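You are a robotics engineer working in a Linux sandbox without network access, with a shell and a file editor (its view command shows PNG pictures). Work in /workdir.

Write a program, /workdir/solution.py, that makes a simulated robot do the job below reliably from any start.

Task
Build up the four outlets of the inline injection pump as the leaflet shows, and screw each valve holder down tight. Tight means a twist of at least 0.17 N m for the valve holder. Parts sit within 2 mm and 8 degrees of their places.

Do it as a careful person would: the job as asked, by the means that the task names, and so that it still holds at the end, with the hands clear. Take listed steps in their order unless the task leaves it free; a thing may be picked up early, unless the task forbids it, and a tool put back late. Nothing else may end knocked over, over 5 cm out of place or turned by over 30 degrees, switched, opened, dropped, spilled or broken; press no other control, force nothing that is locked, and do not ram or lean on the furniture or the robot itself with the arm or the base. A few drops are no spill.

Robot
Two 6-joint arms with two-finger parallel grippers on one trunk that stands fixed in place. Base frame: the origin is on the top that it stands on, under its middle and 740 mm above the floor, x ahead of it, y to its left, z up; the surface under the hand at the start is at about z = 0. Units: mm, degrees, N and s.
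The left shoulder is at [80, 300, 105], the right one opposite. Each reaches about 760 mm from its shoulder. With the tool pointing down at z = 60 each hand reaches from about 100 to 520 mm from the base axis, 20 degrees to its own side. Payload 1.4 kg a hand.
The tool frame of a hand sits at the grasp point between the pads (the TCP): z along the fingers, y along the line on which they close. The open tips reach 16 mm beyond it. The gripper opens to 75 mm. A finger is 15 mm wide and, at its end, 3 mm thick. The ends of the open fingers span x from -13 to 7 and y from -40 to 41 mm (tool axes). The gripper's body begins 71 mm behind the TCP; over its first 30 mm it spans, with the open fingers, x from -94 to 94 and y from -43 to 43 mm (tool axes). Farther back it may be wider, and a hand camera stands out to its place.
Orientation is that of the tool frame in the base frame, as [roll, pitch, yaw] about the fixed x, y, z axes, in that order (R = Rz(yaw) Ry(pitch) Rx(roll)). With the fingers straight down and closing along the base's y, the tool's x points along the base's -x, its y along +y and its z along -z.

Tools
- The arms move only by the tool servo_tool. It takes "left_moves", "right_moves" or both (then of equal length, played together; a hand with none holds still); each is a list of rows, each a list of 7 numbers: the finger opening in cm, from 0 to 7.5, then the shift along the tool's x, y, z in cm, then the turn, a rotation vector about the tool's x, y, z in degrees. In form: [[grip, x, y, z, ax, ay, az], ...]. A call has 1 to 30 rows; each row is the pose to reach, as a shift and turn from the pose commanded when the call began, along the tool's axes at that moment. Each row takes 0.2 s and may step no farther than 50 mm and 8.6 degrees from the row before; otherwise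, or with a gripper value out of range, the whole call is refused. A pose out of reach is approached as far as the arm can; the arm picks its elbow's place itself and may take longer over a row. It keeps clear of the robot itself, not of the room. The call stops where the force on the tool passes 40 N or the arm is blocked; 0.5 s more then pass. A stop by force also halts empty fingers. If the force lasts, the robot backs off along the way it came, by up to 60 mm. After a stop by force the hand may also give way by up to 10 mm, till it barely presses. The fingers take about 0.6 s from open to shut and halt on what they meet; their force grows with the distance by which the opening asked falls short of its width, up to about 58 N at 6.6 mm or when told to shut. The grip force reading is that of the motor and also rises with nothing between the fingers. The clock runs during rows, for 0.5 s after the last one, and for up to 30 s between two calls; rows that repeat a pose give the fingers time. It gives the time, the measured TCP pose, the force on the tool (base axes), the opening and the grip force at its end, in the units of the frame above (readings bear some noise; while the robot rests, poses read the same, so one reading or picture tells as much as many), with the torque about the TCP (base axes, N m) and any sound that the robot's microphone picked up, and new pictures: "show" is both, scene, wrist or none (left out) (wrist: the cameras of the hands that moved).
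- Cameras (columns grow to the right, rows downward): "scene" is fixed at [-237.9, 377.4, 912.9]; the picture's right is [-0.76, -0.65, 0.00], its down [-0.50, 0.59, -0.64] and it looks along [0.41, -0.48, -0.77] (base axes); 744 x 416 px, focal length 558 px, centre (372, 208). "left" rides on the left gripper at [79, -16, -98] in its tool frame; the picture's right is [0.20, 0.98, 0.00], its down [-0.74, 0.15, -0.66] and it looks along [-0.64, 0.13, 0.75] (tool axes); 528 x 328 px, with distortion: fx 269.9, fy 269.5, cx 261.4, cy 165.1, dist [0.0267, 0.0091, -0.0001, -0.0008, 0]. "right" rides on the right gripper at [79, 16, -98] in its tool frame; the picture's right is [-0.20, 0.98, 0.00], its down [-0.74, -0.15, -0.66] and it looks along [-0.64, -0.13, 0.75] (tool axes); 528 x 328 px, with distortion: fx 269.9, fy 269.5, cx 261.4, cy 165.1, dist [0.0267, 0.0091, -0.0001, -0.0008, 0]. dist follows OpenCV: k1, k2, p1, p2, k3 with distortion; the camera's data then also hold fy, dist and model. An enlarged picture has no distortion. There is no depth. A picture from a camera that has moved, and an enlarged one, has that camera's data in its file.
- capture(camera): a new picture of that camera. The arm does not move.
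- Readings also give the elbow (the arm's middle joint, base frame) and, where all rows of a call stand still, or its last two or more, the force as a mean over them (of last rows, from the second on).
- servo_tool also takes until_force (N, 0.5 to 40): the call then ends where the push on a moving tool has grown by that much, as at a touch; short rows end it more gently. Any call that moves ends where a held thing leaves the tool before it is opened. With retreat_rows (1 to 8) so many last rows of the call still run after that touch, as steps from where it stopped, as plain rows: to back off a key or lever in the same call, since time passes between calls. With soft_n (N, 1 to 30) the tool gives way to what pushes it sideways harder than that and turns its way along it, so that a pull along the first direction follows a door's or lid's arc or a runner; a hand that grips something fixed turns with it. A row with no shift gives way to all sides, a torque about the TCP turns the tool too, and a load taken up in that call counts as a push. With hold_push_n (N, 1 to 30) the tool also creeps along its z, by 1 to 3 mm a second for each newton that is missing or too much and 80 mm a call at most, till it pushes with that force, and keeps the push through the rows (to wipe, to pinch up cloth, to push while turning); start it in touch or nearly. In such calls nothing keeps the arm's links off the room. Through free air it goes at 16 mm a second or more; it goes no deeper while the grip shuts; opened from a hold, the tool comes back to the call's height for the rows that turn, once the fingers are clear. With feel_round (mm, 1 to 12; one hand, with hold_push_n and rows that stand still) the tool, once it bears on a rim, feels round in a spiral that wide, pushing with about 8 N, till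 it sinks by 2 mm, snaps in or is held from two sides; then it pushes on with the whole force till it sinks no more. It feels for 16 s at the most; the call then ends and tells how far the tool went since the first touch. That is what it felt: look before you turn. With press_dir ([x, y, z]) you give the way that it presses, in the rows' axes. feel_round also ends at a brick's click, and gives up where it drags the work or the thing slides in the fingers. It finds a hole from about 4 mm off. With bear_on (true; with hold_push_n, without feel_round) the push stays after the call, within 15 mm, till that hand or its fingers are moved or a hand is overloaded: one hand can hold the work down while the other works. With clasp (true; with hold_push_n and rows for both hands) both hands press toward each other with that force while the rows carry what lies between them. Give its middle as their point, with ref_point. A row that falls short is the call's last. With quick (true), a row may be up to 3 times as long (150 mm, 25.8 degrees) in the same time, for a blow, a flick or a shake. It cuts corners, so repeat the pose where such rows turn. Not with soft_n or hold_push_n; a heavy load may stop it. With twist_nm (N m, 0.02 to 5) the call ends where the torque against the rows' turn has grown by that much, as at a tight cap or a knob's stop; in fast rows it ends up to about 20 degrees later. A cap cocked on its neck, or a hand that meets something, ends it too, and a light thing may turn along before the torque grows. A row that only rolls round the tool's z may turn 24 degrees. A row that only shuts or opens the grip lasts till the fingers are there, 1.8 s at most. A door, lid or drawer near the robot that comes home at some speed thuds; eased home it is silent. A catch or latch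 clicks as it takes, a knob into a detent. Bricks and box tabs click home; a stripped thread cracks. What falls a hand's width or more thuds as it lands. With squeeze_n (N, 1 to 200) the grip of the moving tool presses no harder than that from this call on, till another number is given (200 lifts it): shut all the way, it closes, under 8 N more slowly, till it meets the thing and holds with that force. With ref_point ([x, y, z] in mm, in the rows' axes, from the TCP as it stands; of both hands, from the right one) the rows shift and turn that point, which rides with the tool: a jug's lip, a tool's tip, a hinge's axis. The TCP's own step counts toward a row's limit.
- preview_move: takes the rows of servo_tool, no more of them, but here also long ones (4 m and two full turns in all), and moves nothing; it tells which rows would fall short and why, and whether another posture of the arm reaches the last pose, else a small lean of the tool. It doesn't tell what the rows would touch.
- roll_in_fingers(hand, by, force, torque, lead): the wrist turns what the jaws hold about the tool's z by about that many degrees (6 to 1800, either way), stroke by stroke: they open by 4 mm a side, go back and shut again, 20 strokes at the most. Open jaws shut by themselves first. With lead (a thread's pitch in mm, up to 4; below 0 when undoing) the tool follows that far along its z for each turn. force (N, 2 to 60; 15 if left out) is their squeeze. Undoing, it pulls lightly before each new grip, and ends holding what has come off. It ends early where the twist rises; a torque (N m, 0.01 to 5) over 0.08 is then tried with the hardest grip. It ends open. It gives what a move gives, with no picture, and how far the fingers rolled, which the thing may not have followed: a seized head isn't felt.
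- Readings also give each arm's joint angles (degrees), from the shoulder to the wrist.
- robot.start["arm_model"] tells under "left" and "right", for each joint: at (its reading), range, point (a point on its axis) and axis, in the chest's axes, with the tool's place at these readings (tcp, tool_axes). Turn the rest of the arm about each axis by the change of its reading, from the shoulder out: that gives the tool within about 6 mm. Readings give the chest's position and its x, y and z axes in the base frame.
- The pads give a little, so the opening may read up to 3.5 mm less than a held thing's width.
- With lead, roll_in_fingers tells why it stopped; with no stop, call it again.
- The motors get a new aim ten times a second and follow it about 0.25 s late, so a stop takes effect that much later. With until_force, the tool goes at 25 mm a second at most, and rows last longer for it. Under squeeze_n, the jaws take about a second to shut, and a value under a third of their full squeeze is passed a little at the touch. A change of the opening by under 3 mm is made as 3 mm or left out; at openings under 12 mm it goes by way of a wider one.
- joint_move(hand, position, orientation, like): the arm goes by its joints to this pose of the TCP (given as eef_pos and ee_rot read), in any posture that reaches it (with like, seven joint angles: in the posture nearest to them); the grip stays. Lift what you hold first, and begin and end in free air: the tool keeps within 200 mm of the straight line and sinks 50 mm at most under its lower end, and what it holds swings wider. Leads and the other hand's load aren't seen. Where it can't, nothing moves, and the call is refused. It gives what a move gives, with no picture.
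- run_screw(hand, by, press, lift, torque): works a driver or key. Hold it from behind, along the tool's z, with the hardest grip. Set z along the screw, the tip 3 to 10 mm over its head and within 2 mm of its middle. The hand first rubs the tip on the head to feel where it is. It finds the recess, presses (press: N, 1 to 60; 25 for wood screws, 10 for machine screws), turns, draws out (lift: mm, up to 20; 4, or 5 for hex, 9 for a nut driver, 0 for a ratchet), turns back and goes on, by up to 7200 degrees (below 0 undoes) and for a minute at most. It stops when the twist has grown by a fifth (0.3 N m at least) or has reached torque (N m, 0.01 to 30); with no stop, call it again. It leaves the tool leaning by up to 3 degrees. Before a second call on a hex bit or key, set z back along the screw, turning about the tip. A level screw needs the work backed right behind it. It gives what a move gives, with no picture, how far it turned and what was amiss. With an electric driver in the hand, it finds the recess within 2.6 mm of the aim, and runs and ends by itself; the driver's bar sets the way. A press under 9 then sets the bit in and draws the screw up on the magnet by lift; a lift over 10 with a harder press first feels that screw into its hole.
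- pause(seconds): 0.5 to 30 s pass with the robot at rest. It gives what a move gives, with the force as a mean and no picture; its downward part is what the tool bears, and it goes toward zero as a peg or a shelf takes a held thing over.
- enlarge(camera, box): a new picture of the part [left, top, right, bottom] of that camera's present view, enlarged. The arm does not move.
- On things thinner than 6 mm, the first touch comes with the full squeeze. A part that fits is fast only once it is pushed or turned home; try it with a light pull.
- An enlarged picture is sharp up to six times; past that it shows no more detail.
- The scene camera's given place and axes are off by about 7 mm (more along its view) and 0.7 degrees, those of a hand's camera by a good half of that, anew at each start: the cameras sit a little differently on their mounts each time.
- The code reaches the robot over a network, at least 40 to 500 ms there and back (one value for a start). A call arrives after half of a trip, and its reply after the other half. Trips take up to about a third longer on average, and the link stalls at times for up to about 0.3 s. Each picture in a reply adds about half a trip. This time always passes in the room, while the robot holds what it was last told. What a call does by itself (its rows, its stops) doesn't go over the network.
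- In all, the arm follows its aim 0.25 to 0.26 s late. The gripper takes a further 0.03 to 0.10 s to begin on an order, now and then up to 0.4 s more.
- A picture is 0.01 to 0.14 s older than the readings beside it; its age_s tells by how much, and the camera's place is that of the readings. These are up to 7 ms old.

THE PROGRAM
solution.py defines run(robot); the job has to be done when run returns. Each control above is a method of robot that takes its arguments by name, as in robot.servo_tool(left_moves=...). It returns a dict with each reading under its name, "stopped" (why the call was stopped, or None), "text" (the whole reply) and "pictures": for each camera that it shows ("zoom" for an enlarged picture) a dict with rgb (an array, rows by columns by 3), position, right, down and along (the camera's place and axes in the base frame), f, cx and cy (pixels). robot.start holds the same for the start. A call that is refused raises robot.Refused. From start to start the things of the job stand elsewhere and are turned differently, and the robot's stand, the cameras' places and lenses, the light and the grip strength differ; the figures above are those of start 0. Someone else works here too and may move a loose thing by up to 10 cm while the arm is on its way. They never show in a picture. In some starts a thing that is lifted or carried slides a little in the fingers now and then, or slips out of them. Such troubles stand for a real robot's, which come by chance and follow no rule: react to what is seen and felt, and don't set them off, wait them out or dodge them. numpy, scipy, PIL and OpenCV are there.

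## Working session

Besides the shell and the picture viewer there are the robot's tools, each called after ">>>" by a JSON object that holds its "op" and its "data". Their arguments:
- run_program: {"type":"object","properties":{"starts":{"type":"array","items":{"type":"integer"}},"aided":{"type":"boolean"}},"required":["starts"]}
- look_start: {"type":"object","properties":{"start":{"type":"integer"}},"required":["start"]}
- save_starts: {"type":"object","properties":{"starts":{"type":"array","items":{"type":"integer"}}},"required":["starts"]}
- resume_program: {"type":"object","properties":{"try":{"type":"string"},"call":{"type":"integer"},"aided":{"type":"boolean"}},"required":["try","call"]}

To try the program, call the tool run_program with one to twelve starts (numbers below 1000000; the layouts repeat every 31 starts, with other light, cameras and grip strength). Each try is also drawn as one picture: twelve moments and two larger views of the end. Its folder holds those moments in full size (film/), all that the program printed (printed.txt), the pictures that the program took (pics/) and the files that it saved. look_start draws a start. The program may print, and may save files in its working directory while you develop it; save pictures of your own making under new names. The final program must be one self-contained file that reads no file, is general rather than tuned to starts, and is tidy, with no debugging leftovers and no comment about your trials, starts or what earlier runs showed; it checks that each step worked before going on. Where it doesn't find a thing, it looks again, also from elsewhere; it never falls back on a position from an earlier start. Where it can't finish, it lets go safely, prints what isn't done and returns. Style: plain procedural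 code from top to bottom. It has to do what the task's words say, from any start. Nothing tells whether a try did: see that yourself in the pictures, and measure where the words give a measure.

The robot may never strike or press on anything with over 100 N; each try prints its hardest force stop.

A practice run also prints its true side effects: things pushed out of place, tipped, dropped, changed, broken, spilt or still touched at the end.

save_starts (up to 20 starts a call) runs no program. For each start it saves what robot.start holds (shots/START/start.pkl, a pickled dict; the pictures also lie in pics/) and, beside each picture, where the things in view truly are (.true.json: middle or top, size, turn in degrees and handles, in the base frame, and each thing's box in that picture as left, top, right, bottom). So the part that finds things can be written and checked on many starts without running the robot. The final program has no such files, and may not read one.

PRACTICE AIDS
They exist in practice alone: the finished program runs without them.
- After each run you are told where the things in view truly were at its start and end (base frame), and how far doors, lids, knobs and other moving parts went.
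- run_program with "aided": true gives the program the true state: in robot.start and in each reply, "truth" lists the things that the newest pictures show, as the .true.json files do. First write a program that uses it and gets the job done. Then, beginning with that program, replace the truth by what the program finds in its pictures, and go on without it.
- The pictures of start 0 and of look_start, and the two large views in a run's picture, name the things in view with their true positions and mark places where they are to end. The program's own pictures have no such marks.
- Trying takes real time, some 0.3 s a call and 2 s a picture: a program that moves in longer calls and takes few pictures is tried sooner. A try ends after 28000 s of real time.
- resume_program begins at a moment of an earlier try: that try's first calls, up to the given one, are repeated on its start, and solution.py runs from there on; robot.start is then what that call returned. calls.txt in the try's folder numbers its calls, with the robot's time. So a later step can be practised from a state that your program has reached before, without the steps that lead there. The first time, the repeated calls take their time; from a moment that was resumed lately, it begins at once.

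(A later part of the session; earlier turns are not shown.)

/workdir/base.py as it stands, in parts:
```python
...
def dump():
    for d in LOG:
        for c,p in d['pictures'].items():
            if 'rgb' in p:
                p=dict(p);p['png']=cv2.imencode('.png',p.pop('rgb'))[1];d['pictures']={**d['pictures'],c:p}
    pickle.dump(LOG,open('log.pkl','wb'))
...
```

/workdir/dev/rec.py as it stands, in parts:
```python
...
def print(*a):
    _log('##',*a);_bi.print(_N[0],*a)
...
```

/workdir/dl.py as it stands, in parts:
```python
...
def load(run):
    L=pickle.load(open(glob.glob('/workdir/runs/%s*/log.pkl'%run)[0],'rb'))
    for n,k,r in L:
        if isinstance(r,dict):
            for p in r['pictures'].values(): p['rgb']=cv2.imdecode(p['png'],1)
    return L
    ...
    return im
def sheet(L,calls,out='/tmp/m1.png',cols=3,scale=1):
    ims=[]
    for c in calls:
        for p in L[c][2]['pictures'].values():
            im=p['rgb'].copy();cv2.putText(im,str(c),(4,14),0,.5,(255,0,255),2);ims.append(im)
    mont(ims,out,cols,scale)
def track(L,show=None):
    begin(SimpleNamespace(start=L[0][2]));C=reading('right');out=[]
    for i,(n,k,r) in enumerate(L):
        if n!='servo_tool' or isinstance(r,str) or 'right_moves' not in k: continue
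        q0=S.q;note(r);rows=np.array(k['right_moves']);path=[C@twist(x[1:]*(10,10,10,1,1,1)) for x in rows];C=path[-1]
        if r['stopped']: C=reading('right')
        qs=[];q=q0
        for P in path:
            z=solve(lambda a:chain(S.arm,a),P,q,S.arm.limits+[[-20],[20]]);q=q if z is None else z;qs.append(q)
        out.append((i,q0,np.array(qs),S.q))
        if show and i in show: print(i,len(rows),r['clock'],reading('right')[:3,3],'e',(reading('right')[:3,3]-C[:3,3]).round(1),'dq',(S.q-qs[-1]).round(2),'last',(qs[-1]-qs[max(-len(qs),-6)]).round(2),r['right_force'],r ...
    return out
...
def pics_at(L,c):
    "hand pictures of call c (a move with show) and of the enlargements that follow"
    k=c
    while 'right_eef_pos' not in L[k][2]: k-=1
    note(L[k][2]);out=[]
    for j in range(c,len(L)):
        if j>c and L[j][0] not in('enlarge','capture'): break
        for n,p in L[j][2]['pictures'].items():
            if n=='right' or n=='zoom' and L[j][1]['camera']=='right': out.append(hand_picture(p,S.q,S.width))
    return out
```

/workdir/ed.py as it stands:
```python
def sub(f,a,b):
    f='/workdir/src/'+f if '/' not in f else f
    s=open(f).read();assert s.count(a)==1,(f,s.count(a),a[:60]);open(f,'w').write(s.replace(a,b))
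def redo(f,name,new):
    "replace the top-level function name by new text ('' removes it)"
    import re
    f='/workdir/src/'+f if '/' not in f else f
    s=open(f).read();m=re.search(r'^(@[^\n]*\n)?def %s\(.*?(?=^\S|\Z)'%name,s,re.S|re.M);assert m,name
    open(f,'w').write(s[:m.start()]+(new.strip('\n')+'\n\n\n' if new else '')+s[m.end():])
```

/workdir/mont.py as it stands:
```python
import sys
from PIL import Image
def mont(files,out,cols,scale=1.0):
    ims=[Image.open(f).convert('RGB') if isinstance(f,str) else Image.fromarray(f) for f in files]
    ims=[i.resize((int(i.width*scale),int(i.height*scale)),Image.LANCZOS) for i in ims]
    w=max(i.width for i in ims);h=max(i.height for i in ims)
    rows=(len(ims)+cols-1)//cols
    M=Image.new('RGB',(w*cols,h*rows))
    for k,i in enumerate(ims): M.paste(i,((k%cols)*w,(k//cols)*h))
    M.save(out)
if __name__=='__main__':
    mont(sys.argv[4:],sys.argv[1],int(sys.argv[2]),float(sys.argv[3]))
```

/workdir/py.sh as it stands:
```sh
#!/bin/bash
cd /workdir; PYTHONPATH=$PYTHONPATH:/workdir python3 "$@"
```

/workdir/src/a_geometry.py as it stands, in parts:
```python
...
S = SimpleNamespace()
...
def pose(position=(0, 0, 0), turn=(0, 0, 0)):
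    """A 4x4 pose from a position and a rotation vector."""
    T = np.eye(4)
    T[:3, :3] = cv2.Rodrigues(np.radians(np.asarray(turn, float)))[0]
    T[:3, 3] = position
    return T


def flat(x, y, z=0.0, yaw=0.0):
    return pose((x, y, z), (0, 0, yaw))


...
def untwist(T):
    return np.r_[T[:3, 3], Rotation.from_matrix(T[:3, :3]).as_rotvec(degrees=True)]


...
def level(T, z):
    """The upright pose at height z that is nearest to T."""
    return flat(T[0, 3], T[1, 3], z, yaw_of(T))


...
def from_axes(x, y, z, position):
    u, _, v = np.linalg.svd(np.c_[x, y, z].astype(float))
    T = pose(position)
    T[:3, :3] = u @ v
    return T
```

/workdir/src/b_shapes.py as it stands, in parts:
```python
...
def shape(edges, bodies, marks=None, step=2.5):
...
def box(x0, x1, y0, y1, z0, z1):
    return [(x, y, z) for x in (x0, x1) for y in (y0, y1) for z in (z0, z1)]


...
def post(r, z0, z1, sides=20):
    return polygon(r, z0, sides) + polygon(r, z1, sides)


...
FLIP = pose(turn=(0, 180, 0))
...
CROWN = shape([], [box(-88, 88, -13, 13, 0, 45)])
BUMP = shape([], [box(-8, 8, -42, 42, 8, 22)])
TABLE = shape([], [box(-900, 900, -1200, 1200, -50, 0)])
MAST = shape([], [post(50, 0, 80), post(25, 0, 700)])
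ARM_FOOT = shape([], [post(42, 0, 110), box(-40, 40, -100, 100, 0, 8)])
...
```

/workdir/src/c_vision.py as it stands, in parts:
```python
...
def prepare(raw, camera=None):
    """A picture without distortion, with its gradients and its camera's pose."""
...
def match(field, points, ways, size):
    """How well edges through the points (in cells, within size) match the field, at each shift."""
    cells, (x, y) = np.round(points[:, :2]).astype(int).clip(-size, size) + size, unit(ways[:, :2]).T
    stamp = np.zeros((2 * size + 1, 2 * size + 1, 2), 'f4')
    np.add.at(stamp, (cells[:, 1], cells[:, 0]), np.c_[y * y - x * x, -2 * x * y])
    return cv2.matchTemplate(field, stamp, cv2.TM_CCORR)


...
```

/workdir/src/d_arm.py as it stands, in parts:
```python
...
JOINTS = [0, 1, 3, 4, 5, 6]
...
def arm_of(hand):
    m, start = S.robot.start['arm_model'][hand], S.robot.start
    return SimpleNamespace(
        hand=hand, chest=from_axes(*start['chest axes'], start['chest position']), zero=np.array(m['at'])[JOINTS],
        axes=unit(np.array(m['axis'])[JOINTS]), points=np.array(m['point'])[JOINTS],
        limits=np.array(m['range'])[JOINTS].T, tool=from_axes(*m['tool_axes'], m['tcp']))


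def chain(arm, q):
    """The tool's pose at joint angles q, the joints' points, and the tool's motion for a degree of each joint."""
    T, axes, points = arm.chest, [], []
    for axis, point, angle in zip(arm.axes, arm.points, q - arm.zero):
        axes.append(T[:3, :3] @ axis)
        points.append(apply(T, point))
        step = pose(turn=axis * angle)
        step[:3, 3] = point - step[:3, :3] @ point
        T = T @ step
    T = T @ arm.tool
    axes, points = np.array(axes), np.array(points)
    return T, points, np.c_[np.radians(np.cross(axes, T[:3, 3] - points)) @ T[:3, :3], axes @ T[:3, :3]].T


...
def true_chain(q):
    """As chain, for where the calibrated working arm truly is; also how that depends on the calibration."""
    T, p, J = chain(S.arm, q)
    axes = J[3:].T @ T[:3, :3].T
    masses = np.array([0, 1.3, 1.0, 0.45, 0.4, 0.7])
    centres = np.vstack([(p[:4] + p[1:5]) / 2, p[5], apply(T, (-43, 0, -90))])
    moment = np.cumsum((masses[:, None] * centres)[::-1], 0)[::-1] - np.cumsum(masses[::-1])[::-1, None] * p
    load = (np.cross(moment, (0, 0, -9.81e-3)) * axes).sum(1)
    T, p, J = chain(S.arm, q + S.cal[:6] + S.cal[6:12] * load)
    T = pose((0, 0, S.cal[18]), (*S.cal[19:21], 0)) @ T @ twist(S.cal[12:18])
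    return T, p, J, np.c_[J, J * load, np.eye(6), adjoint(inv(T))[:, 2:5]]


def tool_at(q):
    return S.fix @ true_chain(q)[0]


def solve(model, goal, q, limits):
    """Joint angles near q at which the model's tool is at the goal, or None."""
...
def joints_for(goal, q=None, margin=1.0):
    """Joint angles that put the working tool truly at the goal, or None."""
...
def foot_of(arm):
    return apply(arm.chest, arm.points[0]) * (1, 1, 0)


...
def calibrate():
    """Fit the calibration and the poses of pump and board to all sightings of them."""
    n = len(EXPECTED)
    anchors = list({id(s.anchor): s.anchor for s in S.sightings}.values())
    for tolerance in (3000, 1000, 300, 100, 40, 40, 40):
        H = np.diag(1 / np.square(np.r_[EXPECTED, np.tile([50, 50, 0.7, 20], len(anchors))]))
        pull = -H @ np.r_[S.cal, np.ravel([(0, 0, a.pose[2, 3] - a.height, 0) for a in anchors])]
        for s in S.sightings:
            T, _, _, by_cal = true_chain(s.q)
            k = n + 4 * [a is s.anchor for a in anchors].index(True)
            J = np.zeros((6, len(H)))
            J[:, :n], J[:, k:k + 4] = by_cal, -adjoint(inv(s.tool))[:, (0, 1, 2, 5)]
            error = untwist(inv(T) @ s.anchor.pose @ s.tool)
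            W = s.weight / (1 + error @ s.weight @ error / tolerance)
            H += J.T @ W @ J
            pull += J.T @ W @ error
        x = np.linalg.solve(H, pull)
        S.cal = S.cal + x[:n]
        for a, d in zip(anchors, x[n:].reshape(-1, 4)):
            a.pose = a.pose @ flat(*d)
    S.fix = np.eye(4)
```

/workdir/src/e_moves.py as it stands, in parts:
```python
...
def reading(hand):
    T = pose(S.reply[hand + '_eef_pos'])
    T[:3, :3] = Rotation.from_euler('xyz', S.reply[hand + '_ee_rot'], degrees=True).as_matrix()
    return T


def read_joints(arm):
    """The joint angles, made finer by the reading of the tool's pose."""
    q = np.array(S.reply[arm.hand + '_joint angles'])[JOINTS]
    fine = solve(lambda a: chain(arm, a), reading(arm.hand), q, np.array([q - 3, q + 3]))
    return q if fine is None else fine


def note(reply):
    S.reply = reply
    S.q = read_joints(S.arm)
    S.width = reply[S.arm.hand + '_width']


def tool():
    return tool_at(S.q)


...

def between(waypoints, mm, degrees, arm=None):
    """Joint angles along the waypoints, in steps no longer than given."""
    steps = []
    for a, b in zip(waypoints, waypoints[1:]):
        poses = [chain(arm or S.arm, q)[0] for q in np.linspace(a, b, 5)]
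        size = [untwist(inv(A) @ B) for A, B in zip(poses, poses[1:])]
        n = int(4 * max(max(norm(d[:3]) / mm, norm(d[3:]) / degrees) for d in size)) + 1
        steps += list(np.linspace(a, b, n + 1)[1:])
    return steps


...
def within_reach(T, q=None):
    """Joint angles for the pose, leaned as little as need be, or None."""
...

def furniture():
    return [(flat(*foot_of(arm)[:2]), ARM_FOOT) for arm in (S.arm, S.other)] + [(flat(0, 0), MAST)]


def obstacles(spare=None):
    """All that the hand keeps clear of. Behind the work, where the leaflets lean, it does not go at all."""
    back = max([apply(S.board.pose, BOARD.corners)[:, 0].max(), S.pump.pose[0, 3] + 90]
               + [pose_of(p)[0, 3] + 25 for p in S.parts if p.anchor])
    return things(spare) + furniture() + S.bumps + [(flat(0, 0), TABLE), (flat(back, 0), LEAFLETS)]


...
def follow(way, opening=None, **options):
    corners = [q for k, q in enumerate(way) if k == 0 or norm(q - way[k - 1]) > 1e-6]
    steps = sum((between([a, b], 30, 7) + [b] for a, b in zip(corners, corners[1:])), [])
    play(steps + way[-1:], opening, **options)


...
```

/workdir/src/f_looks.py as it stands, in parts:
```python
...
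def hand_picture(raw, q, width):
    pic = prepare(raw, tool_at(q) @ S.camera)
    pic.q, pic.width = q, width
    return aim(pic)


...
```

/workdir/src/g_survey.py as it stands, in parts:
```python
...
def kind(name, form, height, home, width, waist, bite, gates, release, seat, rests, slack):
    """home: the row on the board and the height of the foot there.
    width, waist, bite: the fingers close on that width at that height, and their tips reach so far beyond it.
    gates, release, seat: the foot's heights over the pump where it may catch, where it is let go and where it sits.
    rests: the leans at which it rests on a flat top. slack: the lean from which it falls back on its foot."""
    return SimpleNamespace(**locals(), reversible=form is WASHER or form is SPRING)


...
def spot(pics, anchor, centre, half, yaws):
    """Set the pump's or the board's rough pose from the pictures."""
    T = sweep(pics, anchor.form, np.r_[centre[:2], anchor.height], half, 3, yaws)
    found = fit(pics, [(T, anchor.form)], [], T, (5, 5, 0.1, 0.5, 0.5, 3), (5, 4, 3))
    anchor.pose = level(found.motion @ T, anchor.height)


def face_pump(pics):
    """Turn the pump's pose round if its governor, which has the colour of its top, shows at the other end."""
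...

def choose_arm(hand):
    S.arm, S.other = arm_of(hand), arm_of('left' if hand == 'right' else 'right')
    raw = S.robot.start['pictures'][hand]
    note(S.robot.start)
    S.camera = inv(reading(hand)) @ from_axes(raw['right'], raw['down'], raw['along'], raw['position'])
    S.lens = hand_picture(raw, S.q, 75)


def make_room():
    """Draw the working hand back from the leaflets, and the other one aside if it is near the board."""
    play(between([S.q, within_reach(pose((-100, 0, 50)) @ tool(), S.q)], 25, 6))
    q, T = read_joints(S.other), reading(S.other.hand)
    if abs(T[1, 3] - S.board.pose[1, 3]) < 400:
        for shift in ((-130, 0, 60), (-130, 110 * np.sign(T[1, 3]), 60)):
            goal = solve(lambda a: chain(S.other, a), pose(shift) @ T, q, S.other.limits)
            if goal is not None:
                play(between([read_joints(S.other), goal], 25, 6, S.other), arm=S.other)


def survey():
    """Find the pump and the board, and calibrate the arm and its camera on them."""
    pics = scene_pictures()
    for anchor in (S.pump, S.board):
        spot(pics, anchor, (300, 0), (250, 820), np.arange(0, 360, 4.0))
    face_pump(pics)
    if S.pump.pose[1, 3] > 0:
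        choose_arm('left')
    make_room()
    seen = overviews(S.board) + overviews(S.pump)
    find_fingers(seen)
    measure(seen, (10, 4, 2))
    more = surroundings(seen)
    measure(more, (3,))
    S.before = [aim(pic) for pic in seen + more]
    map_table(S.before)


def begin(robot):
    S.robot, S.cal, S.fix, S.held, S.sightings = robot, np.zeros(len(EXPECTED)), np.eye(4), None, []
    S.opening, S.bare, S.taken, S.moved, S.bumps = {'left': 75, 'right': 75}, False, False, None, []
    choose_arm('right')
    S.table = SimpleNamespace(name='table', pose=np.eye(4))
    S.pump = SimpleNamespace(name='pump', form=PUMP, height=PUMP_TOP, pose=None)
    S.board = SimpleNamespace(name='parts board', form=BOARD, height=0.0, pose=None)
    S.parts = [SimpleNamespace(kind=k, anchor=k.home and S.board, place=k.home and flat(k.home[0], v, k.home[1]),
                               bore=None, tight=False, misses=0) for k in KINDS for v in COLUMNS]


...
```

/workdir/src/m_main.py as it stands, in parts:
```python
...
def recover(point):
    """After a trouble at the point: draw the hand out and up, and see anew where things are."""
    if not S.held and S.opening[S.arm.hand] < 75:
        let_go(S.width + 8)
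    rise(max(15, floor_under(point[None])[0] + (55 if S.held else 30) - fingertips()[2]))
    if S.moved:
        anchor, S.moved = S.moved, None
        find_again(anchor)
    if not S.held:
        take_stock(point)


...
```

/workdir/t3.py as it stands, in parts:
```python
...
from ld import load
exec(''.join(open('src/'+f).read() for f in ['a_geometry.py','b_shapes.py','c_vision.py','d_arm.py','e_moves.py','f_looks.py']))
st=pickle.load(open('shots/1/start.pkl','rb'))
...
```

```bash
cd /workdir; sed -n '/^  48 PLAN/,/^  61/p;/^ 163 PLAN/,/^ 177/p' runs/020_start0/detail.txt | cut -c1-150; sed -n '/^  50 PLAN/,/^  64/p;/^ 118 PLAN/,/^ 129/p;/^  37 PLAN/,/^  48/p' runs/020_start6/detail.txt | cut -c1-150; cat > /tmp/a.py <<'E'
from dl import *
ims=[]
for run,cs in(('020_start0',(57,59,172,174)),('020_start6',(59,61,125,127))):
    L=load(run)
    for c in cs:
        for p in L[c][2]['pictures'].values():
            im=p['rgb'].copy();cv2.putText(im,str(c)+L[c][0],(4,14),0,.5,(255,0,255),2);ims.append(im)
    for c in (range(171,177) if '0_start0' in run else list(range(58,64))+[126,128]):
        r=L[c][2]
        if 'right_force' in r: print(c,r['clock'],r['right_eef_pos'],r['right_force'],r['right_width'],r['right_grip_force'])
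mont(ims,'/tmp/m1.png',4,0.9)
E
./py.sh /tmp/a.py
```

```text
  48 PLAN copper washer bore 2 (143.0 37.6 19.8 lean 0 head -73) ('tilt', 0, 'yaw', 150, 22) cpu 0.5
  50     watch [-0.  -0.  -0.  -0.1  0.   0. ] 0.89 216 err [  6.2   1.5 -51.8  -0.2   1.1   0.3]
  53     watch [ 0.   0.  -0.  -0.2 -0.   0. ] 0.89 216 err [-1.   0.1  1.1  0.1  0.1 -0.3]
  55     watch [ 0.   0.  -0.  -0.1 -0.  -0.2] 0.89 216 err [-0.3 -0.1 -0.6  0.1 -0.3 -0.1]
  57     watch [-0.   0.  -0.  -0.   0.  -0.1] 0.89 216 err [ 0.1 -0.   0.2 -0.2  0.3 -0.1]
  59     watch [-0.4  0.1 -0.  -0.   0.  -0.2] 0.86 148 err [ 0.1  0.1  0.2 -0.2  0.3 -0.1]
  60   taken [ 0.2 -0.   0.2 -0.2 -0.3 -0.3] 20.2
  61 ## let go copper washer (192.9 -157.9 162.9 lean 180 head 95)
 163 PLAN copper washer bore 1 (99.9 24.8 19.8 lean 0 head -73) ('tilt', 0, 'yaw', 150, 22) cpu 0.5
 165     watch [-0.1 -0.  -0.  -0.1  0.1 -0. ] 0.89 216 err [  2.8  -1.6 -50.9   0.7   0.7  -0.5]
 168     watch [ 0.   0.  -0.  -0.2 -0.  -0. ] 0.89 216 err [-0.8  1.4  1.8 -0.3  0.   0.1]
 170     watch [ 0.   0.  -0.  -0.1 -0.   0.2] 0.89 216 err [ 0.5  0.1  0.6  0.1  0.1 -0.1]
 172     watch [-0.  0. -0. -0. -0.  0.] 0.89 216 err [-0.6 -0.1 -0.3 -0.2 -0.1  0.2]
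 174     watch [-0.1  0.  -0.  -0.1  0.1 -0.1] 0.87 150 err [-0.7 -0.  -0.5 -0.2 -0.1  0.2]
 175    [stopped: stopped in row 2 (right hand): the held thing left the tool; the commanded pose is now the measured one]
 175 ## trouble a copper washer has slipped out of the fingers
 177 PLAN valve spring bore 3 (157.3 -10.4 11.8 lean 0 head -73) ('tilt', 0, 'yaw', 170, 11.5) cpu 0.3
  37 PLAN delivery valve bore 3 (290.6 -259.7 11.7 lean 0 head -97) ('tilt', 0, 'yaw', 110, 14) cpu 0.5
  39     watch [ 0.   0.  -0.   0.  -0.1 -0. ] 0.8 440 err [  1.3   2.1 -53.2  -0.7   0.5  -0.2]
  42     watch [-0.  -0.   0.  -0.1  0.   0. ] 0.76 376 err [-1.4 -1.   0.5  0.4  0.2  0. ]
  44     watch [-0.   0.   0.   0.   0.1  0. ] 0.75 360 err [ 0.2  0.1  0.3 -0.2 -0.2 -0.1]
  46     watch [ 0.1 -0.4  0.   0.   0.  -0. ] 0.67 244 err [ 0.2  0.   0.3 -0.1 -0.3 -0.1]
  47   taken [ 0.1 -0.   0.3 -0.1  0.3 -0.1] 12.6
  48 ## let go delivery valve (324.9 -430.0 162.7 lean 178 head -10)
  50 PLAN copper washer bore 1 (284.2 -311.3 19.7 lean 0 head -97) ('tilt', 0, 'yaw', 140, 22) cpu 0.4
  52     watch [-0.  0. -0.  0.  0.  0.] 0.89 218 err [  0.3  -0.  -51.2  -0.3   0.4  -0.3]
  55     watch [ 0.  -0.  -0.  -0.1  0.1  0. ] 0.9 216 err [-0.7 -0.3  0.5 -0.1  0.2  0.1]
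  57     watch [ 0.  -0.  -0.  -0.1  0.1 -0. ] 0.89 214 err [ 0.1  0.1  0.8  0.  -0.1 -0.1]
  59     watch [ 0.   0.  -0.  -0.   0.1 -0.1] 0.89 214 err [-0.2  0.3 -0.   0.1  0.  -0.1]
  61     watch [ 0.1  0.1 -0.   0.  -0.  -0. ] 0.87 148 err [-0.2  0.3 -0.   0.1 -0.  -0.2]
  62    [stopped: stopped in row 2 (right hand): the held thing left the tool; the commanded pose is now the measured one]
  62 ## trouble a copper washer has slipped out of the fingers
  64 PLAN valve spring bore 1 (233.4 -355.4 11.7 lean 0 head -97) ('tilt', 0, 'yaw', 180, 11.5) cpu 0.2
 118 PLAN copper washer bore 2 (328.9 -316.8 19.7 lean 0 head -97) ('tilt', 0, 'yaw', 140, 22) cpu 0.5
 120     watch [-0.1  0.  -0.  -0.  -0.   0. ] 0.89 220 err [  1.2   5.2 -53.   -0.4   0.   -0.1]
 123     watch [ 0.   0.  -0.  -0.1  0.  -0. ] 0.9 216 err [-1.5 -0.8  1.5  0.   0.4 -0.3]
 125     watch [ 0.   0.  -0.  -0.1  0.  -0.1] 0.9 214 err [-0.4 -0.2  0.2  0.2  0.  -0.1]
 127     watch [ 0.5  0.4 -0.  -0.  -0.   0.1] 0.87 152 err [-0.3 -0.1  0.2  0.1 -0.1  0. ]
 128   taken [0.3 0.  0.2 0.1 0.  0.1] 19.9
 129 ## let go copper washer (332.7 -416.0 144.7 lean 179 head -27)
171 444.2 [112.2, 40.3, 42.6] [0.0, 0.4, -0.8] 30.2 0.0
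173 446.2 [112.3, 40.3, 42.5] [-0.8, 0.2, 0.9] 19.9 33.3
175 447.5 [112.6, 40.2, 54.1] [-0.6, -0.5, -1.4] 14.3 0.0
176 448.9 [112.6, 40.4, 53.7] [-0.7, -0.4, -0.6] 50.4 0.1
58 169.0 [294.9, -313.7, 36.6] [-0.8, 0.8, 1.8] 29.4 0.1
60 171.0 [294.8, -313.8, 36.6] [0.1, 0.0, 0.5] 19.9 30.6
62 172.2 [295.7, -313.9, 50.5] [-0.2, 0.1, 0.1] 14.3 0.0
63 173.7 [296.0, -313.9, 50.3] [0.4, 0.6, 0.1] 50.0 0.0
126 354.1 [340.0, -320.7, 36.3] [-0.3, -1.3, 0.2] 19.9 30.6
128 355.5 [339.4, -321.0, 50.2] [-0.3, 0.5, -0.1] 19.9 30.1
```

View /tmp/m1.png

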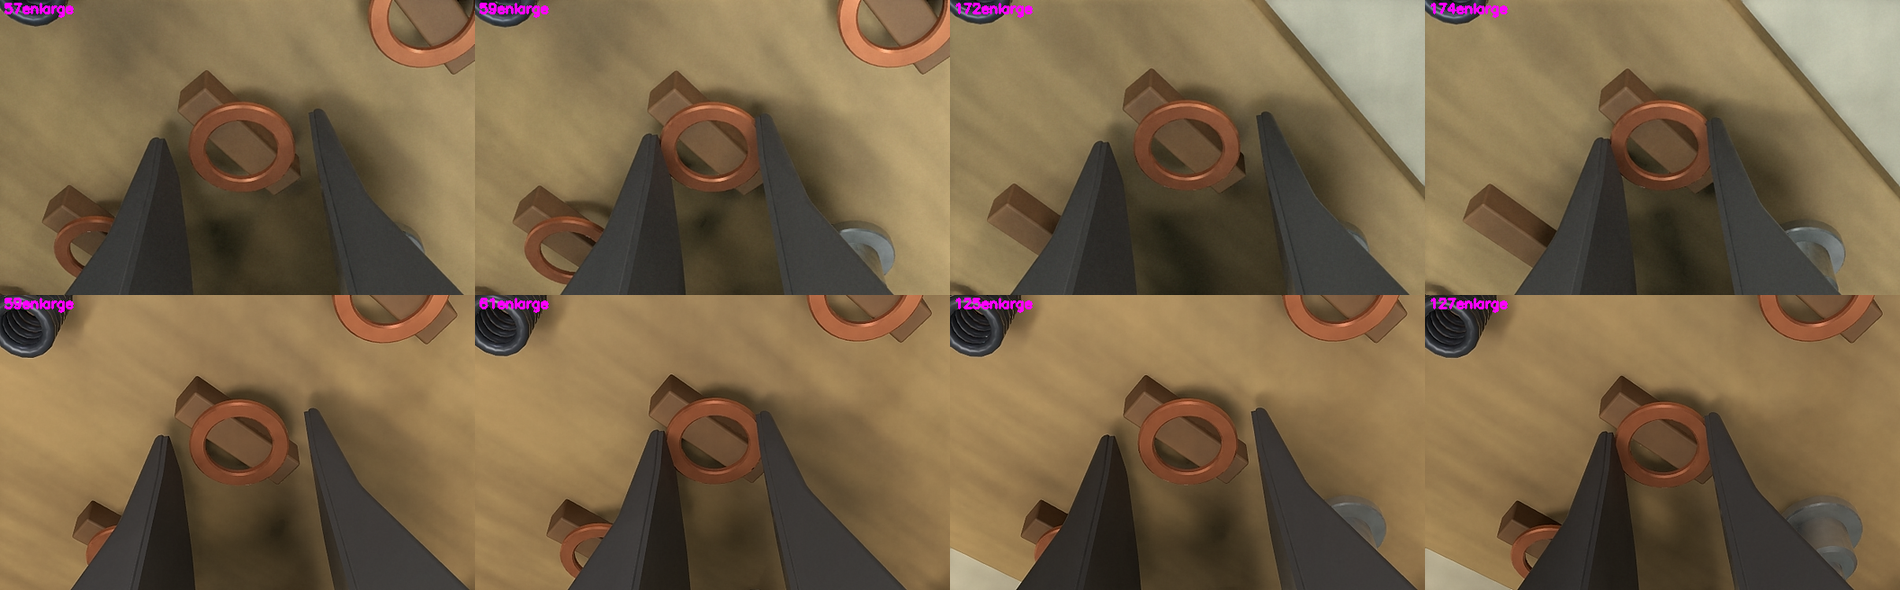

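```bash
cd /workdir; sed -n '/^  18 PLAN/,/^  46/p' runs/020_start0/detail.txt | cut -c1-150; cat > /tmp/a.py <<'E'
from dl import *
L=load('020_start0');track(L,range(19,46))
E
./py.sh /tmp/a.py | cut -c1-210
```

```text
  18 PLAN pump barrel bore 3 (155.5 153.9 11.8 lean 0 head -73) ('tilt', 12, 'yaw', 150, 22) cpu 3.4
  20      locate parts board 0 [ 0.3 -2.1  1.8 -0.3  0.1  0.2] 0.86 1262
  20     watch [ 0.1  0.   0.   0.3 -0.2 -0. ] 0.9 288 err [ -2.6   7.7 -23.9  -0.1  -0.3   2.9]
  23     watch [ 0.  -0.   0.   0.1 -0.1 -4.4] 0.86 286 err [-0.6 -1.4  1.9  0.2  0.1 -0.4]
  25     watch [ 0.  -0.   0.   0.1 -0.1 -0.9] 0.86 284 err [ 0.6 -0.4  0.5 -0.1  0.3 -0.1]
  27     watch [ 0.3 -0.  -0.  -0.1  0.2  0.2] 0.85 178 err [ 0.8 -0.6  1.5 -0.2  0.6 -0.9]
  28   taken [ 1.1  0.1  1.6  0.1 -0.5 -0.8] 21.3
  29 ## let go pump barrel (155.7 150.8 86.8 lean 168 head 73)
  31 PLAN delivery valve bore 3 (214.6 113.0 11.8 lean 0 head -73) ('tilt', 0, 'yaw', 130, 14) cpu 0.5
  33      locate parts board 0 [ 0.1  0.5  2.  -0.2  0.2  0. ] 0.86 1252
  33     watch [ 0.1  0.1  0.  -0.1 -0.1 -0. ] 0.81 442 err [ -0.5  -0.5 -54.2  -0.3  -3.3  -0.3]
  36     watch [ 0.   0.   0.   0.1 -0.   0.1] 0.77 364 err [-0.2  1.8  1.4  0.1  0.3  0.1]
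  38     watch [ 0.   0.   0.   0.  -0.1 -0. ] 0.75 344 err [-0.2  0.9  0.7  0.1 -0.  -0.1]
  40     watch [ 0.  -0.   0.   0.  -0.1 -0.9] 0.77 376 err [-0.7 -0.  -1.  -0.3 -0.3 -0. ]
  42     watch [-0.  -0.   0.   0.  -0.1 -0.4] 0.76 372 err [-0.4 -0.3 -0.9  0.1 -0.4 -0.1]
  44     watch [-0.4  0.2  0.  -0.1  0.   0.4] 0.74 288 err [-1.3  0.  -2.   0.  -0.3 -0.6]
  45   taken [-1.5 -0.  -2.   0.   0.4 -0.2] 12.6
  46 ## let go delivery valve (135.9 -96.8 220.8 lean 166 head 68)
19 16 96.2 [163.1 163.5 101.9] e [-7.3 -0.5  2.5] dq [ 0.55 -0.91  1.   -0.28  0.02  3.33] last [ -2.26   4.05  -4.63   0.71   0.26 -22.31] [-0.3, 0.1, 0.2] 30.2 0.1 
21 3 97.8 [173.4 163.9  83.3] e [-5.4 -1.3  2.5] dq [ 0.22 -0.72  0.64  0.09 -0.23  3.23] last [-0.4   0.05  2.78 -2.87  0.06 -2.31] [-0.1, -3.2, -0.3] 30.2 0.1 
22 6 99.7 [171.8 165.5  76.9] e [-4.9 -0.4  1.3] dq [ 0.32 -0.31  0.22  0.17  0.05  2.86] last [-0.5  -0.31  0.63 -0.48 -0.81 -0.8 ] [-0.5, -2.0, -0.9] 30.2 0.0 
24 6 101.9 [169.6 164.1  78.1] e [-5.2 -0.9  0.7] dq [ 0.33 -0.19  0.1   0.45 -0.02  2.75] last [-0.5  -0.32  0.65 -0.5  -0.81 -0.8 ] [-0.1, 1.1, 0.4] 30.2 0.1 
26 3 103.9 [169.4 164.1  77.6] e [-5.4 -0.9  0.2] dq [ 0.39 -0.07  0.01  0.54  0.06  2.71] last [0. 0. 0. 0. 0. 0.] [1.0, 2.5, 0.2] 21.3 34.0 
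28 5 105.6 [169.9 163.5  99.6] e [ -4.6   0.1 -13.5] dq [ 0.3  -1.61  5.95 -4.39 -0.01  2.71] last [-0.01  1.49 -9.21  7.74  0.   -0.01] [-0.2, -2.8, -2.1] 21.3 33.6 
29 21 107.2 [170.  163.5  99.7] e [ -64.   343.  -127.9] dq [ 40.91  57.47 -41.94 -15.02  -0.34   0.39] last [-29.82  -6.21   4.44   0.73   0.84   4.17] [-1.3, -2.5, -1.4] 21.3 33.9 
30 3 108.6 [170.  163.1  98.9] e [ -64.   342.6 -128.7] dq [ 40.89  57.44 -41.71 -15.12  -0.35   0.37] last [0. 0. 0. 0. 0. 0.] [0.4, 1.3, 0.4] 60.2 0.1 
31 4 109.4 [170.  163.1  98.9] e [ -62.7  343.5 -158.5] dq [ 40.89  54.45 -31.78 -22.09  -0.36   0.37] last [-0.    2.31 -7.55  5.26  0.   -0.  ] [0.3, 1.2, 0.0] 60.2 0.0 
32 5 111.6 [230.6 123.   97.7] e [ -20.8  373.9 -157.6] dq [ 52.82  57.26 -42.21 -14.49   1.54  11.79] last [-14.08   3.84  -3.01   5.48  -1.46  -3.52] [-1.3, -2.2, -0.7] 22.1 0.0 
34 7 114.1 [229.  122.1  47.7] e [ -23.   371.5 -158. ] dq [ 52.15  60.73 -47.71 -12.22   0.62  11.56] last [ 0.41 -1.01  9.85 -6.45  0.33  0.58] [-1.7, -2.0, -1.0] 22.1 0.1 
35 6 115.9 [228.7 124.9  41.9] e [ -25.5  373.1 -159.2] dq [ 52.06  61.6  -49.03 -11.49   0.55  11.52] last [-1.07  0.    0.05 -0.11 -0.88 -1.37] [0.3, 1.2, 0.5] 22.1 0.2 
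37 6 118.1 [230.1 124.2  42.7] e [ -24.5  374.2 -159.8] dq [ 52.46  61.2  -47.86 -12.24   0.84  11.86] last [-1.08  0.01  0.05 -0.11 -0.89 -1.37] [0.9, -0.1, -0.7] 22.1 0.0 
39 6 120.3 [231.3 123.9  44.2] e [ -23.3  374.9 -159. ] dq [ 52.5   60.79 -47.25 -12.73   0.63  11.86] last [-1.08  0.01  0.05 -0.11 -0.89 -1.37] [0.0, 0.3, 0.1] 22.1 0.0 
41 6 122.5 [231.1 123.4  44.1] e [ -22.8  374.5 -158.1] dq [ 52.52  60.56 -47.05 -12.91   0.82  11.73] last [-1.08  0.    0.05 -0.11 -0.88 -1.37] [-0.8, -1.2, 0.0] 22.1 0.0 
43 3 124.4 [231.9 124.1  45.2] e [ -22.   375.2 -157. ] dq [ 52.42  60.95 -48.02 -12.35   0.72  11.73] last [0. 0. 0. 0. 0. 0.] [0.7, 0.1, 2.3] 12.6 29.9 
45 2 125.8 [231.4 122.6  59.1] e [ -22.   374.1 -158.1] dq [ 52.47  59.97 -46.8  -12.6    0.72  11.78] last [-0.03  0.54 -2.28  1.74 -0.   -0.03] [-1.2, -2.7, 0.1] 12.6 30.7 
```

```bash
cd /workdir; cat > /tmp/a.py <<'E'
from dl import *
L=load('020_start0')
for c in (28,29,31): print(c,L[c][2]['text'][:900] if c==29 else L[c][2]['text'][:420],'\n')
import collections,re
for run in('020_start0','020_start6','019_start0','019_start3'):
    L=load(run);cnt=collections.Counter()
    for i,(n,k,r) in enumerate(L):
        if n=='servo_tool':
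            l=[x for x in r['text'].split('\n') if not re.match(r'(clock|left_|right_|chest|heard)',x)]
            cnt[re.sub(r'-?[\d.]+','N',' | '.join(l))[:230]]+=1
    print(run,*cnt.most_common(12),sep='\n  ')
E
./py.sh /tmp/a.py
```

```text
28 clock: 105.6
left_eef_pos: [398.5, 297.2, 131.0]
left_ee_rot: [-179.8, 0.2, -179.7]
left_force: [-0.1, 0.7, -0.2]
left_moment: [0.01, -0.01, 0.03]
left_width: 75.0
left_grip_force: 0.1
left_joint angles: [0.3, 24.9, 0.0, 72.8, 82.2, 89.8, 0.6]
left_elbow: [190.8, 299.2, 345.1]
right_eef_pos: [169.9, 163.5, 99.6]
right_ee_rot: [-178.6, 17.0, -106.4]
right_force: [-0.2, -2.8, -2.1]
right_moment: [-0.02, 0.02, 0.02]
rig 

29 clock: 107.2
left_eef_pos: [398.5, 297.2, 131.0]
left_ee_rot: [-179.8, 0.2, -179.7]
left_force: [-0.9, 1.0, 1.2]
left_moment: [0.01, -0.02, 0.01]
left_width: 75.0
left_grip_force: 0.1
left_joint angles: [0.3, 24.9, 0.0, 72.8, 82.2, 89.8, 0.6]
left_elbow: [190.8, 299.2, 345.1]
right_eef_pos: [170.0, 163.5, 99.7]
right_ee_rot: [-178.6, 17.0, -106.4]
right_force: [-1.3, -2.5, -1.4]
right_moment: [0.0, 0.03, 0.02]
right_width: 21.3
right_grip_force: 33.9
right_joint angles: [77.2, 43.1, 0.0, 50.5, 69.5, 92.5, 3.4]
right_elbow: [104.0, -105.0, 298.0]
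right hand out of reach, approached as far as the arm can: row 1 (row 1: the arm would meet the other arm; short by 23.0 mm and 0.0 degrees)
right joints allow a turn about the tool's z of: [110.0, -120.0]
chest position: [0.1, 0.0, 105.1]
chest axes: [[1.0, 0.0, 0.0], [0.0, 1.0, 0.0], [0.0, 0.0, 1.0]] 

31 clock: 109.4
left_eef_pos: [398.5, 297.2, 131.0]
left_ee_rot: [-179.8, 0.2, -179.7]
left_force: [0.7, 0.7, -1.0]
left_moment: [-0.05, -0.02, -0.02]
left_width: 75.0
left_grip_force: 0.0
left_joint angles: [0.3, 24.9, 0.0, 72.8, 82.2, 89.8, 0.6]
left_elbow: [190.8, 299.2, 345.1]
right_eef_pos: [170.0, 163.1, 98.9]
right_ee_rot: [-178.6, 16.9, -106.4]
right_force: [0.3, 1.2, 0.0]
right_moment: [-0.03, -0.01, -0.01]
rig 

020_start0
  ("right joints allow a turn about the tool's z of: [N, N]", 197)
  ("right hand out of reach, approached as far as the arm can: row N (row N: the arm would meet the other arm; short by N mm and N degrees) | right joints allow a turn about the tool's z of: [N, N]", 4)
  ("right joints allow a turn about the tool's z of: [N, N] | stopped in row N (right hand): the held thing left the tool; the commanded pose is now the measured one", 1)
020_start6
  ("right joints allow a turn about the tool's z of: [N, N]", 157)
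  ("right joints allow a turn about the tool's z of: [N, N] | stopped in row N (right hand): the held thing left the tool; the commanded pose is now the measured one", 1)
019_start0
  ("right joints allow a turn about the tool's z of: [N, N]", 247)
  ("right joints allow a turn about the tool's z of: [N, N] | stops so far: N, the hardest at N N", 37)
  ("right joints allow a turn about the tool's z of: [N, N] | stops so far: N, the hardest at N N | stopped in row N (right hand): the force on the tool passed its limit at N N (the readings are from after the stop); the commanded pos", 19)
  ("right hand out of reach, approached as far as the arm can: row N (row N: the arm would meet the other arm; short by N mm and N degrees) | right joints allow a turn about the tool's z of: [N, N]", 4)
019_start3
  ("right joints allow a turn about the tool's z of: [N, N]", 176)
  ("right hand out of reach, approached as far as the arm can: row N (row N: the arm would meet the robot's body; short by N mm and N degrees) | right joints allow a turn about the tool's z of: [N, N]", 11)
```

```bash
cd /workdir; cat > /tmp/a.py <<'E'
from dl import *
for run in('019_start0','019_start3','020_start0'):
    L=load(run);begin(SimpleNamespace(start=L[0][2]))
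    for i,(n,k,r) in enumerate(L):
        if n=='servo_tool' and 'out of reach' in r['text']:
            l=[x for x in r['text'].split('\n') if 'out of reach' in x][0]
            print(run,i,len(k['right_moves']),r['right_eef_pos'],r['right_joint angles'],l[55:200],r['stopped'])
print(list(r.keys()));print(S.other.limits, S.arm.limits)
q=read_joints(S.other);T=reading('left')
for sh in ((-130,0,60),(-130,110,60),(-100,0,50)): print(solve(lambda a: chain(S.other, a), pose(sh) @ T, q, S.other.limits))
E
./py.sh /tmp/a.py | cut -c1-260; grep -rn "preview" old/*.py dev/*.py | head -5; grep -n "preview" -r runs/00*/calls.txt | head -3; sed -n 5,8p runs/020_start0/calls.txt | cut -c1-200
```

```text
019_start0 175 17 [157.6, 183.1, 138.6] [82.4, 42.2, 0.0, 44.7, 72.0, 92.2, -36.8] an: row 14 (row 14: the arm would meet the other arm; short by 3.0 mm and 4.0 degrees) None
019_start0 177 16 [165.7, 176.5, 134.8] [80.7, 41.9, 0.0, 45.5, 71.9, 92.2, -29.1] an: row 2 (row 2: the arm would meet the other arm; short by 3.0 mm and 3.0 degrees) None
019_start0 179 5 [165.6, 176.3, 134.4] [80.7, 42.0, 0.0, 45.5, 71.9, 92.1, -29.1] an: row 1 (row 1: the arm would meet the other arm; short by 14.0 mm and 5.0 degrees) None
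019_start0 191 17 [207.4, 164.8, 146.6] [76.4, 41.3, 0.0, 44.3, 73.5, 92.4, -37.8] an: row 15 (row 15: the arm would meet the other arm; short by 8.0 mm and 9.0 degrees) None
019_start3 72 17 [135.4, -449.4, 81.5] [-58.1, -25.6, 0.0, 133.4, 59.7, 93.2, -6.9] an: row 8 (row 8: the arm would meet the robot's body; short by 5.0 mm and 8.0 degrees) None
019_start3 80 9 [101.8, -418.0, 73.2] [-81.4, -22.8, 0.0, 134.7, 70.7, 91.6, 40.0] an: row 6 (row 6: the arm would meet the robot's body; short by 3.0 mm and 1.0 degrees) None
019_start3 152 24 [161.3, -341.3, 124.9] [-40.3, -36.5, 0.0, 128.9, 84.1, 91.6, 61.4] an: row 2 (row 2: the arm would meet the robot's body; short by 3.0 mm and 5.0 degrees) None
019_start3 153 12 [161.1, -341.3, 125.4] [-40.2, -36.1, 0.0, 128.6, 84.3, 91.6, 60.9] an: row 1 (row 1: the arm would meet the robot's body; short by 3.0 mm and 6.0 degrees) None
019_start3 207 24 [58.0, -408.6, 125.6] [-109.1, -35.8, 0.0, 128.5, 83.8, 90.9, 55.7] an: row 3 (row 3: the arm would meet the robot's body; short by 2.0 mm and 5.0 degrees) None
019_start3 208 11 [58.0, -408.6, 125.6] [-109.1, -35.8, 0.0, 128.5, 83.8, 90.9, 55.7] an: row 1 (row 1: the arm would meet the robot's body; short by 4.0 mm and 7.0 degrees) None
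019_start3 216 30 [94.5, -219.1, 82.5] [58.4, -30.5, 0.0, 136.8, 76.3, 91.5, 23.8] an: row 16 (row 16: the arm would meet the robot's body; short by 7.0 mm and 5.0 degrees) None
019_start3 217 11 [94.9, -219.8, 82.5] [57.7, -30.5, 0.0, 136.9, 76.3, 91.5, 23.8] an: row 1 (row 1: the arm would meet the robot's body; short by 9.0 mm and 6.0 degrees) None
019_start3 219 21 [94.8, -219.9, 82.5] [57.7, -30.5, 0.0, 136.9, 76.3, 91.5, 23.8] an: row 1 (row 1: the arm would meet the robot's body; short by 18.0 mm and 6.0 degrees) None
019_start3 221 27 [94.7, -220.3, 82.3] [57.6, -30.5, 0.0, 137.0, 76.4, 91.5, 23.8] an: row 1 (row 1: the arm would meet the robot's body; short by 18.0 mm and 0.0 degrees) None
019_start3 223 19 [95.2, -220.2, 89.6] [57.1, -31.4, 0.0, 135.5, 77.8, 91.3, 23.4] an: row 1 (row 1: the arm would meet the robot's body; short by 13.0 mm and 2.0 degrees) None
020_start0 19 16 [163.1, 163.5, 101.9] [77.7, 43.1, 0.0, 49.8, 70.4, 91.5, 2.8] an: row 14 (row 14: the arm would meet the other arm; short by 5.0 mm and 3.0 degrees) None
020_start0 28 5 [169.9, 163.5, 99.6] [77.2, 43.1, 0.0, 50.5, 69.5, 92.4, 3.4] an: row 4 (row 4: the arm would meet the other arm; short by 8.0 mm and 0.0 degrees) None
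020_start0 29 21 [170.0, 163.5, 99.7] [77.2, 43.1, 0.0, 50.5, 69.5, 92.5, 3.4] an: row 1 (row 1: the arm would meet the other arm; short by 23.0 mm and 0.0 degrees) None
020_start0 31 4 [170.0, 163.1, 98.9] [77.2, 43.0, 0.0, 50.8, 69.4, 92.4, 3.4] an: row 1 (row 1: the arm would meet the other arm; short by 7.0 mm and 0.0 degrees) None
['stopped', 'text', '2.62 times; it has an f, cx and cy of its own', 'truth', 'pictures']
[[-148.  -88.    2.  -88.    2. -118.]
 [ 173.  118.  175.   88.  178.  118.]] [[-148.  -88.    2.  -88.    2. -118.]
 [ 173.  118.  175.   88.  178.  118.]]
None
None
None
5 14.2 s servo_tool
6 19.6 s servo_tool
7 25.9 s servo_tool
8 30.4 s servo_tool
```

```bash
cd /workdir; python3 - <<'E'
from ed import *
redo('g_survey.py','choose_arm','''
def choose_arm(hand):
    S.arm, S.other = arm_of(hand), arm_of('left' if hand == 'right' else 'right')
    raw = S.robot.start['pictures'][hand]
    note(S.robot.start)
    S.camera = inv(reading(hand)) @ from_axes(raw['right'], raw['down'], raw['along'], raw['position'])
    S.lens = hand_picture(raw, S.q, 75)
''')
redo('g_survey.py','make_room','''
def make_room():
    """Draw the hand on the pump's side back from the leaflets, and the other one aside if it is near the board."""
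    hands = ('left', 'right') if S.pump.pose[1, 3] < 0 else ('right', 'left')
    for hand, aside in zip(hands, (60, 0)):
        choose_arm(hand)
        y = foot_of(S.arm)[1]
        if not aside or abs(y - S.board.pose[1, 3]) < 420:
            back = within_reach(pose((-100 - aside, 0, 50 + aside)) @ tool(), S.q)
            follow([S.q, back, back + np.eye(6)[0] * aside * np.sign(y)])
''')
sub('g_survey.py','''    if S.pump.pose[1, 3] > 0:
        choose_arm('left')
''','')
sub('g_survey.py','''    anchor.pose = level(found.motion @ T, anchor.height)''','''    anchor.pose = anchor.spotted = level(found.motion @ T, anchor.height)''')
sub('d_arm.py','''np.tile([50, 50, 0.7, 20], len(anchors))]))
        pull = -H @ np.r_[S.cal, np.ravel([(0, 0, a.pose[2, 3] - a.height, 0) for a in anchors])]''','''np.tile([14, 14, 0.7, 5], len(anchors))]))
        pull = H @ np.r_[-S.cal, np.ravel([untwist(inv(a.pose) @ a.spotted)[[0, 1, 2, 5]] for a in anchors])]''')
redo('e_moves.py','read_joints','')
redo('e_moves.py','note','''
def note(reply):
    """Take in a reply. The joint angles are made finer by the reading of the tool's pose."""
    S.reply, hand = reply, S.arm.hand
    q = np.array(reply[hand + '_joint angles'])[JOINTS]
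    fine = solve(chain, reading(), q, np.array([q - 3, q + 3]))
    S.q, S.width = q if fine is None else fine, reply[hand + '_width']
''')
redo('e_moves.py','reading','''
def reading():
    T = pose(S.reply[S.arm.hand + '_eef_pos'])
    T[:3, :3] = Rotation.from_euler('xyz', S.reply[S.arm.hand + '_ee_rot'], degrees=True).as_matrix()
    return T
''')
sub('g_survey.py','inv(reading(hand))','inv(reading())')
sub('d_arm.py','def chain(arm, q):','def chain(q):')
sub('d_arm.py','    T, axes, points = arm.chest, [], []','    arm, T, axes, points = S.arm, S.arm.chest, [], []')
sub('d_arm.py','T, p, J = chain(S.arm, q)','T, p, J = chain(q)')
sub('d_arm.py','chain(S.arm, q + S.cal','chain(q + S.cal')
sub('e_moves.py','def between(waypoints, mm, degrees, arm=None):','def between(waypoints, mm, degrees):')
sub('e_moves.py','chain(arm or S.arm, q)[0]','chain(q)[0]')
redo('e_moves.py','play','''
def rows_for(start, steps):
    origin = inv(chain(start)[0])
    rows = [[S.opening / 10, *untwist(origin @ chain(q)[0]) / (10, 10, 10, 1, 1, 1)] for q in steps]
    return {S.arm.hand + '_moves': np.array(rows).tolist()}


def play(steps, opening=None, **options):
    """Run through the joint angles, a row each. A part that gets lost is a trouble, and so is a stop not asked for."""
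    S.opening = opening or S.opening
    steps = between([S.q] + list(steps), 45, 8.2)
    for k in range(0, len(steps), 30):
        asked = {key: value for key, value in options.items() if key != 'show' or k + 30 >= len(steps)}
        note(S.robot.servo_tool(**rows_for(steps[k - 1] if k else S.q, steps[k:k + 30]), **asked))
        if S.held and S.width < S.opening + 2:
            name, S.held = S.held.kind.name, None
            raise RuntimeError(f'a {name} has slipped out of the fingers')
        if S.reply['stopped'] and 'twist_nm' in options:
            return
        if S.reply['stopped'] or 'would meet' in S.reply['text']:
            S.barred.append(S.q)
            raise RuntimeError('the arm has been stopped on its way')


def allowed(way):
    """Whether the robot would go the whole way without coming too near itself."""
    steps = between(way, 60, 20)
    return 'short' not in S.robot.preview_move(**rows_for(S.q, steps[::-1 - len(steps) // 30][::-1]))['text']
''')
sub('g_survey.py',"S.opening, S.bare, S.taken, S.moved, S.bumps = {'left': 75, 'right': 75}, False, False, None, []","S.opening, S.bare, S.taken, S.moved, S.barred = 75, False, False, None, []")
sub('m_main.py','S.opening[S.arm.hand] < 75','S.opening < 75')
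sub('e_moves.py',' + S.bumps + ',' + ')
sub('b_shapes.py','BUMP = shape([], [box(-8, 8, -42, 42, 8, 22)])\n','IDLE_ARM = shape([], [post(50, 0, 450)])\n')
redo('e_moves.py','furniture','''
def furniture():
    return [(pose(foot_of(S.arm)), ARM_FOOT), (pose(foot_of(S.other)), IDLE_ARM), (flat(0, 0), MAST)]
''')
E
sed -i "s/reading('right')/reading()/g; s/lambda a:chain(S.arm,a)/chain/" dl.py
cat > dev/d2.py <<'E'
def run(robot):
    begin(robot);pics=[prepare(robot.start['pictures']['scene'])]
    for anchor in (S.pump, S.board): spot(pics, anchor, (300, 0), (250, 820), np.arange(0, 360, 4.0))
    face_pump(pics);make_room();print(S.reply['left_eef_pos'],S.reply['left_joint angles'])
    rng=np.random.default_rng(1);out=[];q0=S.q
    r=S.robot.preview_move(**rows_for(S.q,[S.q+3]));print(r['text'],list(r))
    while len(out)<500:
        h,rr,z,lean,turn=rng.uniform((-100,50,10,-40,-115),(100,230,260,30,115))
        T=pose(foot_of(S.arm))@flat(0,0,0,h)@pose((rr,0,z),(0,-lean,0))@flat(0,0,0,turn)@FLIP
        q=joints_for(T,None,3.)
        if q is None: continue
        far=within_reach(pose(foot_of(S.arm))@flat(0,0,0,h)@pose((290,0,150))@flat(0,0,0,turn)@FLIP)
        if far is None: continue
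        try: r=S.robot.preview_move(**rows_for(S.q,list(np.linspace(S.q,far,4)[1:])+list(np.linspace(far,q,4)[1:])))
        except S.robot.Refused as e: print(e);continue
        out.append((q,r['text']))
    _pk.dump(out,open('prev.pkl','wb'))
E
./mk.sh dev/d2.py
```

```text
1860 solution.py
```

>>> {"op": "run_program", "data": {"starts": [0]}}

```text
start 0: the program ran to its end; ended at 78 s after 503 calls; force stops 0; side effects: none; picture: runs/021_start0/film.png
truly, at the start (base frame, mm): pump barrel middle [93.0, 124.0, 36.0], turned -75.0 degrees; delivery valve middle [107.0, 70.0, 23.0], turned -75.0 degrees; copper washer middle [121.0, 20.0, 21.0], turned -75.0 degrees; valve spring middle [134.0, -28.0, 22.0], turned -75.0 degrees; pump barrel middle [136.0, 136.0, 36.0], turned -75.0 degrees; delivery valve middle [151.0, 82.0, 23.0], turned -75.0 degrees; copper washer middle [165.0, 32.0, 21.0], turned -75.0 degrees; valve spring middle [178.0, -16.0, 22.0], turned -75.0 degrees; pump barrel middle [180.0, 148.0, 36.0], turned -75.0 degrees; delivery valve middle [194.0, 94.0, 23.0], turned -75.0 degrees; copper washer middle [208.0, 44.0, 21.0], turned -75.0 degrees; valve spring middle [221.0, -5.0, 22.0], turned -75.0 degrees; pump barrel middle [223.0, 160.0, 36.0], turned -75.0 degrees; delivery valve middle [238.0, 106.0, 23.0], turned -75.0 degrees; copper washer middle [251.0, 55.0, 21.0], turned -75.0 degrees; valve spring middle [264.0, 7.0, 22.0], turned -75.0 degrees
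truly, at the end (base frame, mm): pump barrel middle [93.0, 124.0, 36.0], turned -75.0 degrees; delivery valve middle [107.0, 70.0, 23.0], turned -75.0 degrees; copper washer middle [121.0, 20.0, 21.0], turned -75.0 degrees; valve spring middle [134.0, -28.0, 22.0], turned -75.0 degrees; pump barrel middle [136.0, 136.0, 36.0], turned -75.0 degrees; delivery valve middle [151.0, 82.0, 23.0], turned -75.0 degrees; copper washer middle [165.0, 32.0, 21.0], turned -75.0 degrees; valve spring middle [178.0, -16.0, 22.0], turned -75.0 degrees; pump barrel middle [180.0, 148.0, 36.0], turned -75.0 degrees; delivery valve middle [194.0, 94.0, 23.0], turned -75.0 degrees; copper washer middle [208.0, 44.0, 21.0], turned -75.0 degrees; valve spring middle [221.0, -5.0, 22.0], turned -75.0 degrees; pump barrel middle [223.0, 160.0, 36.0], turned -75.0 degrees; delivery valve middle [238.0, 106.0, 23.0], turned -75.0 degrees; copper washer middle [251.0, 55.0, 21.0], turned -75.0 degrees; valve holder middle [88.0, -168.0, 24.0], turned -62.0 degrees
2 [143.3, 151.1, 239.6] [60.1, -27.1, 0.0, 98.1, 84.7, 89.3, 0.2]
3 every row is in reach ['stopped', 'text', 'every row is in reach', 'pictures']
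503 clock 14.2 pics 3 real s 122 cpu 16
```

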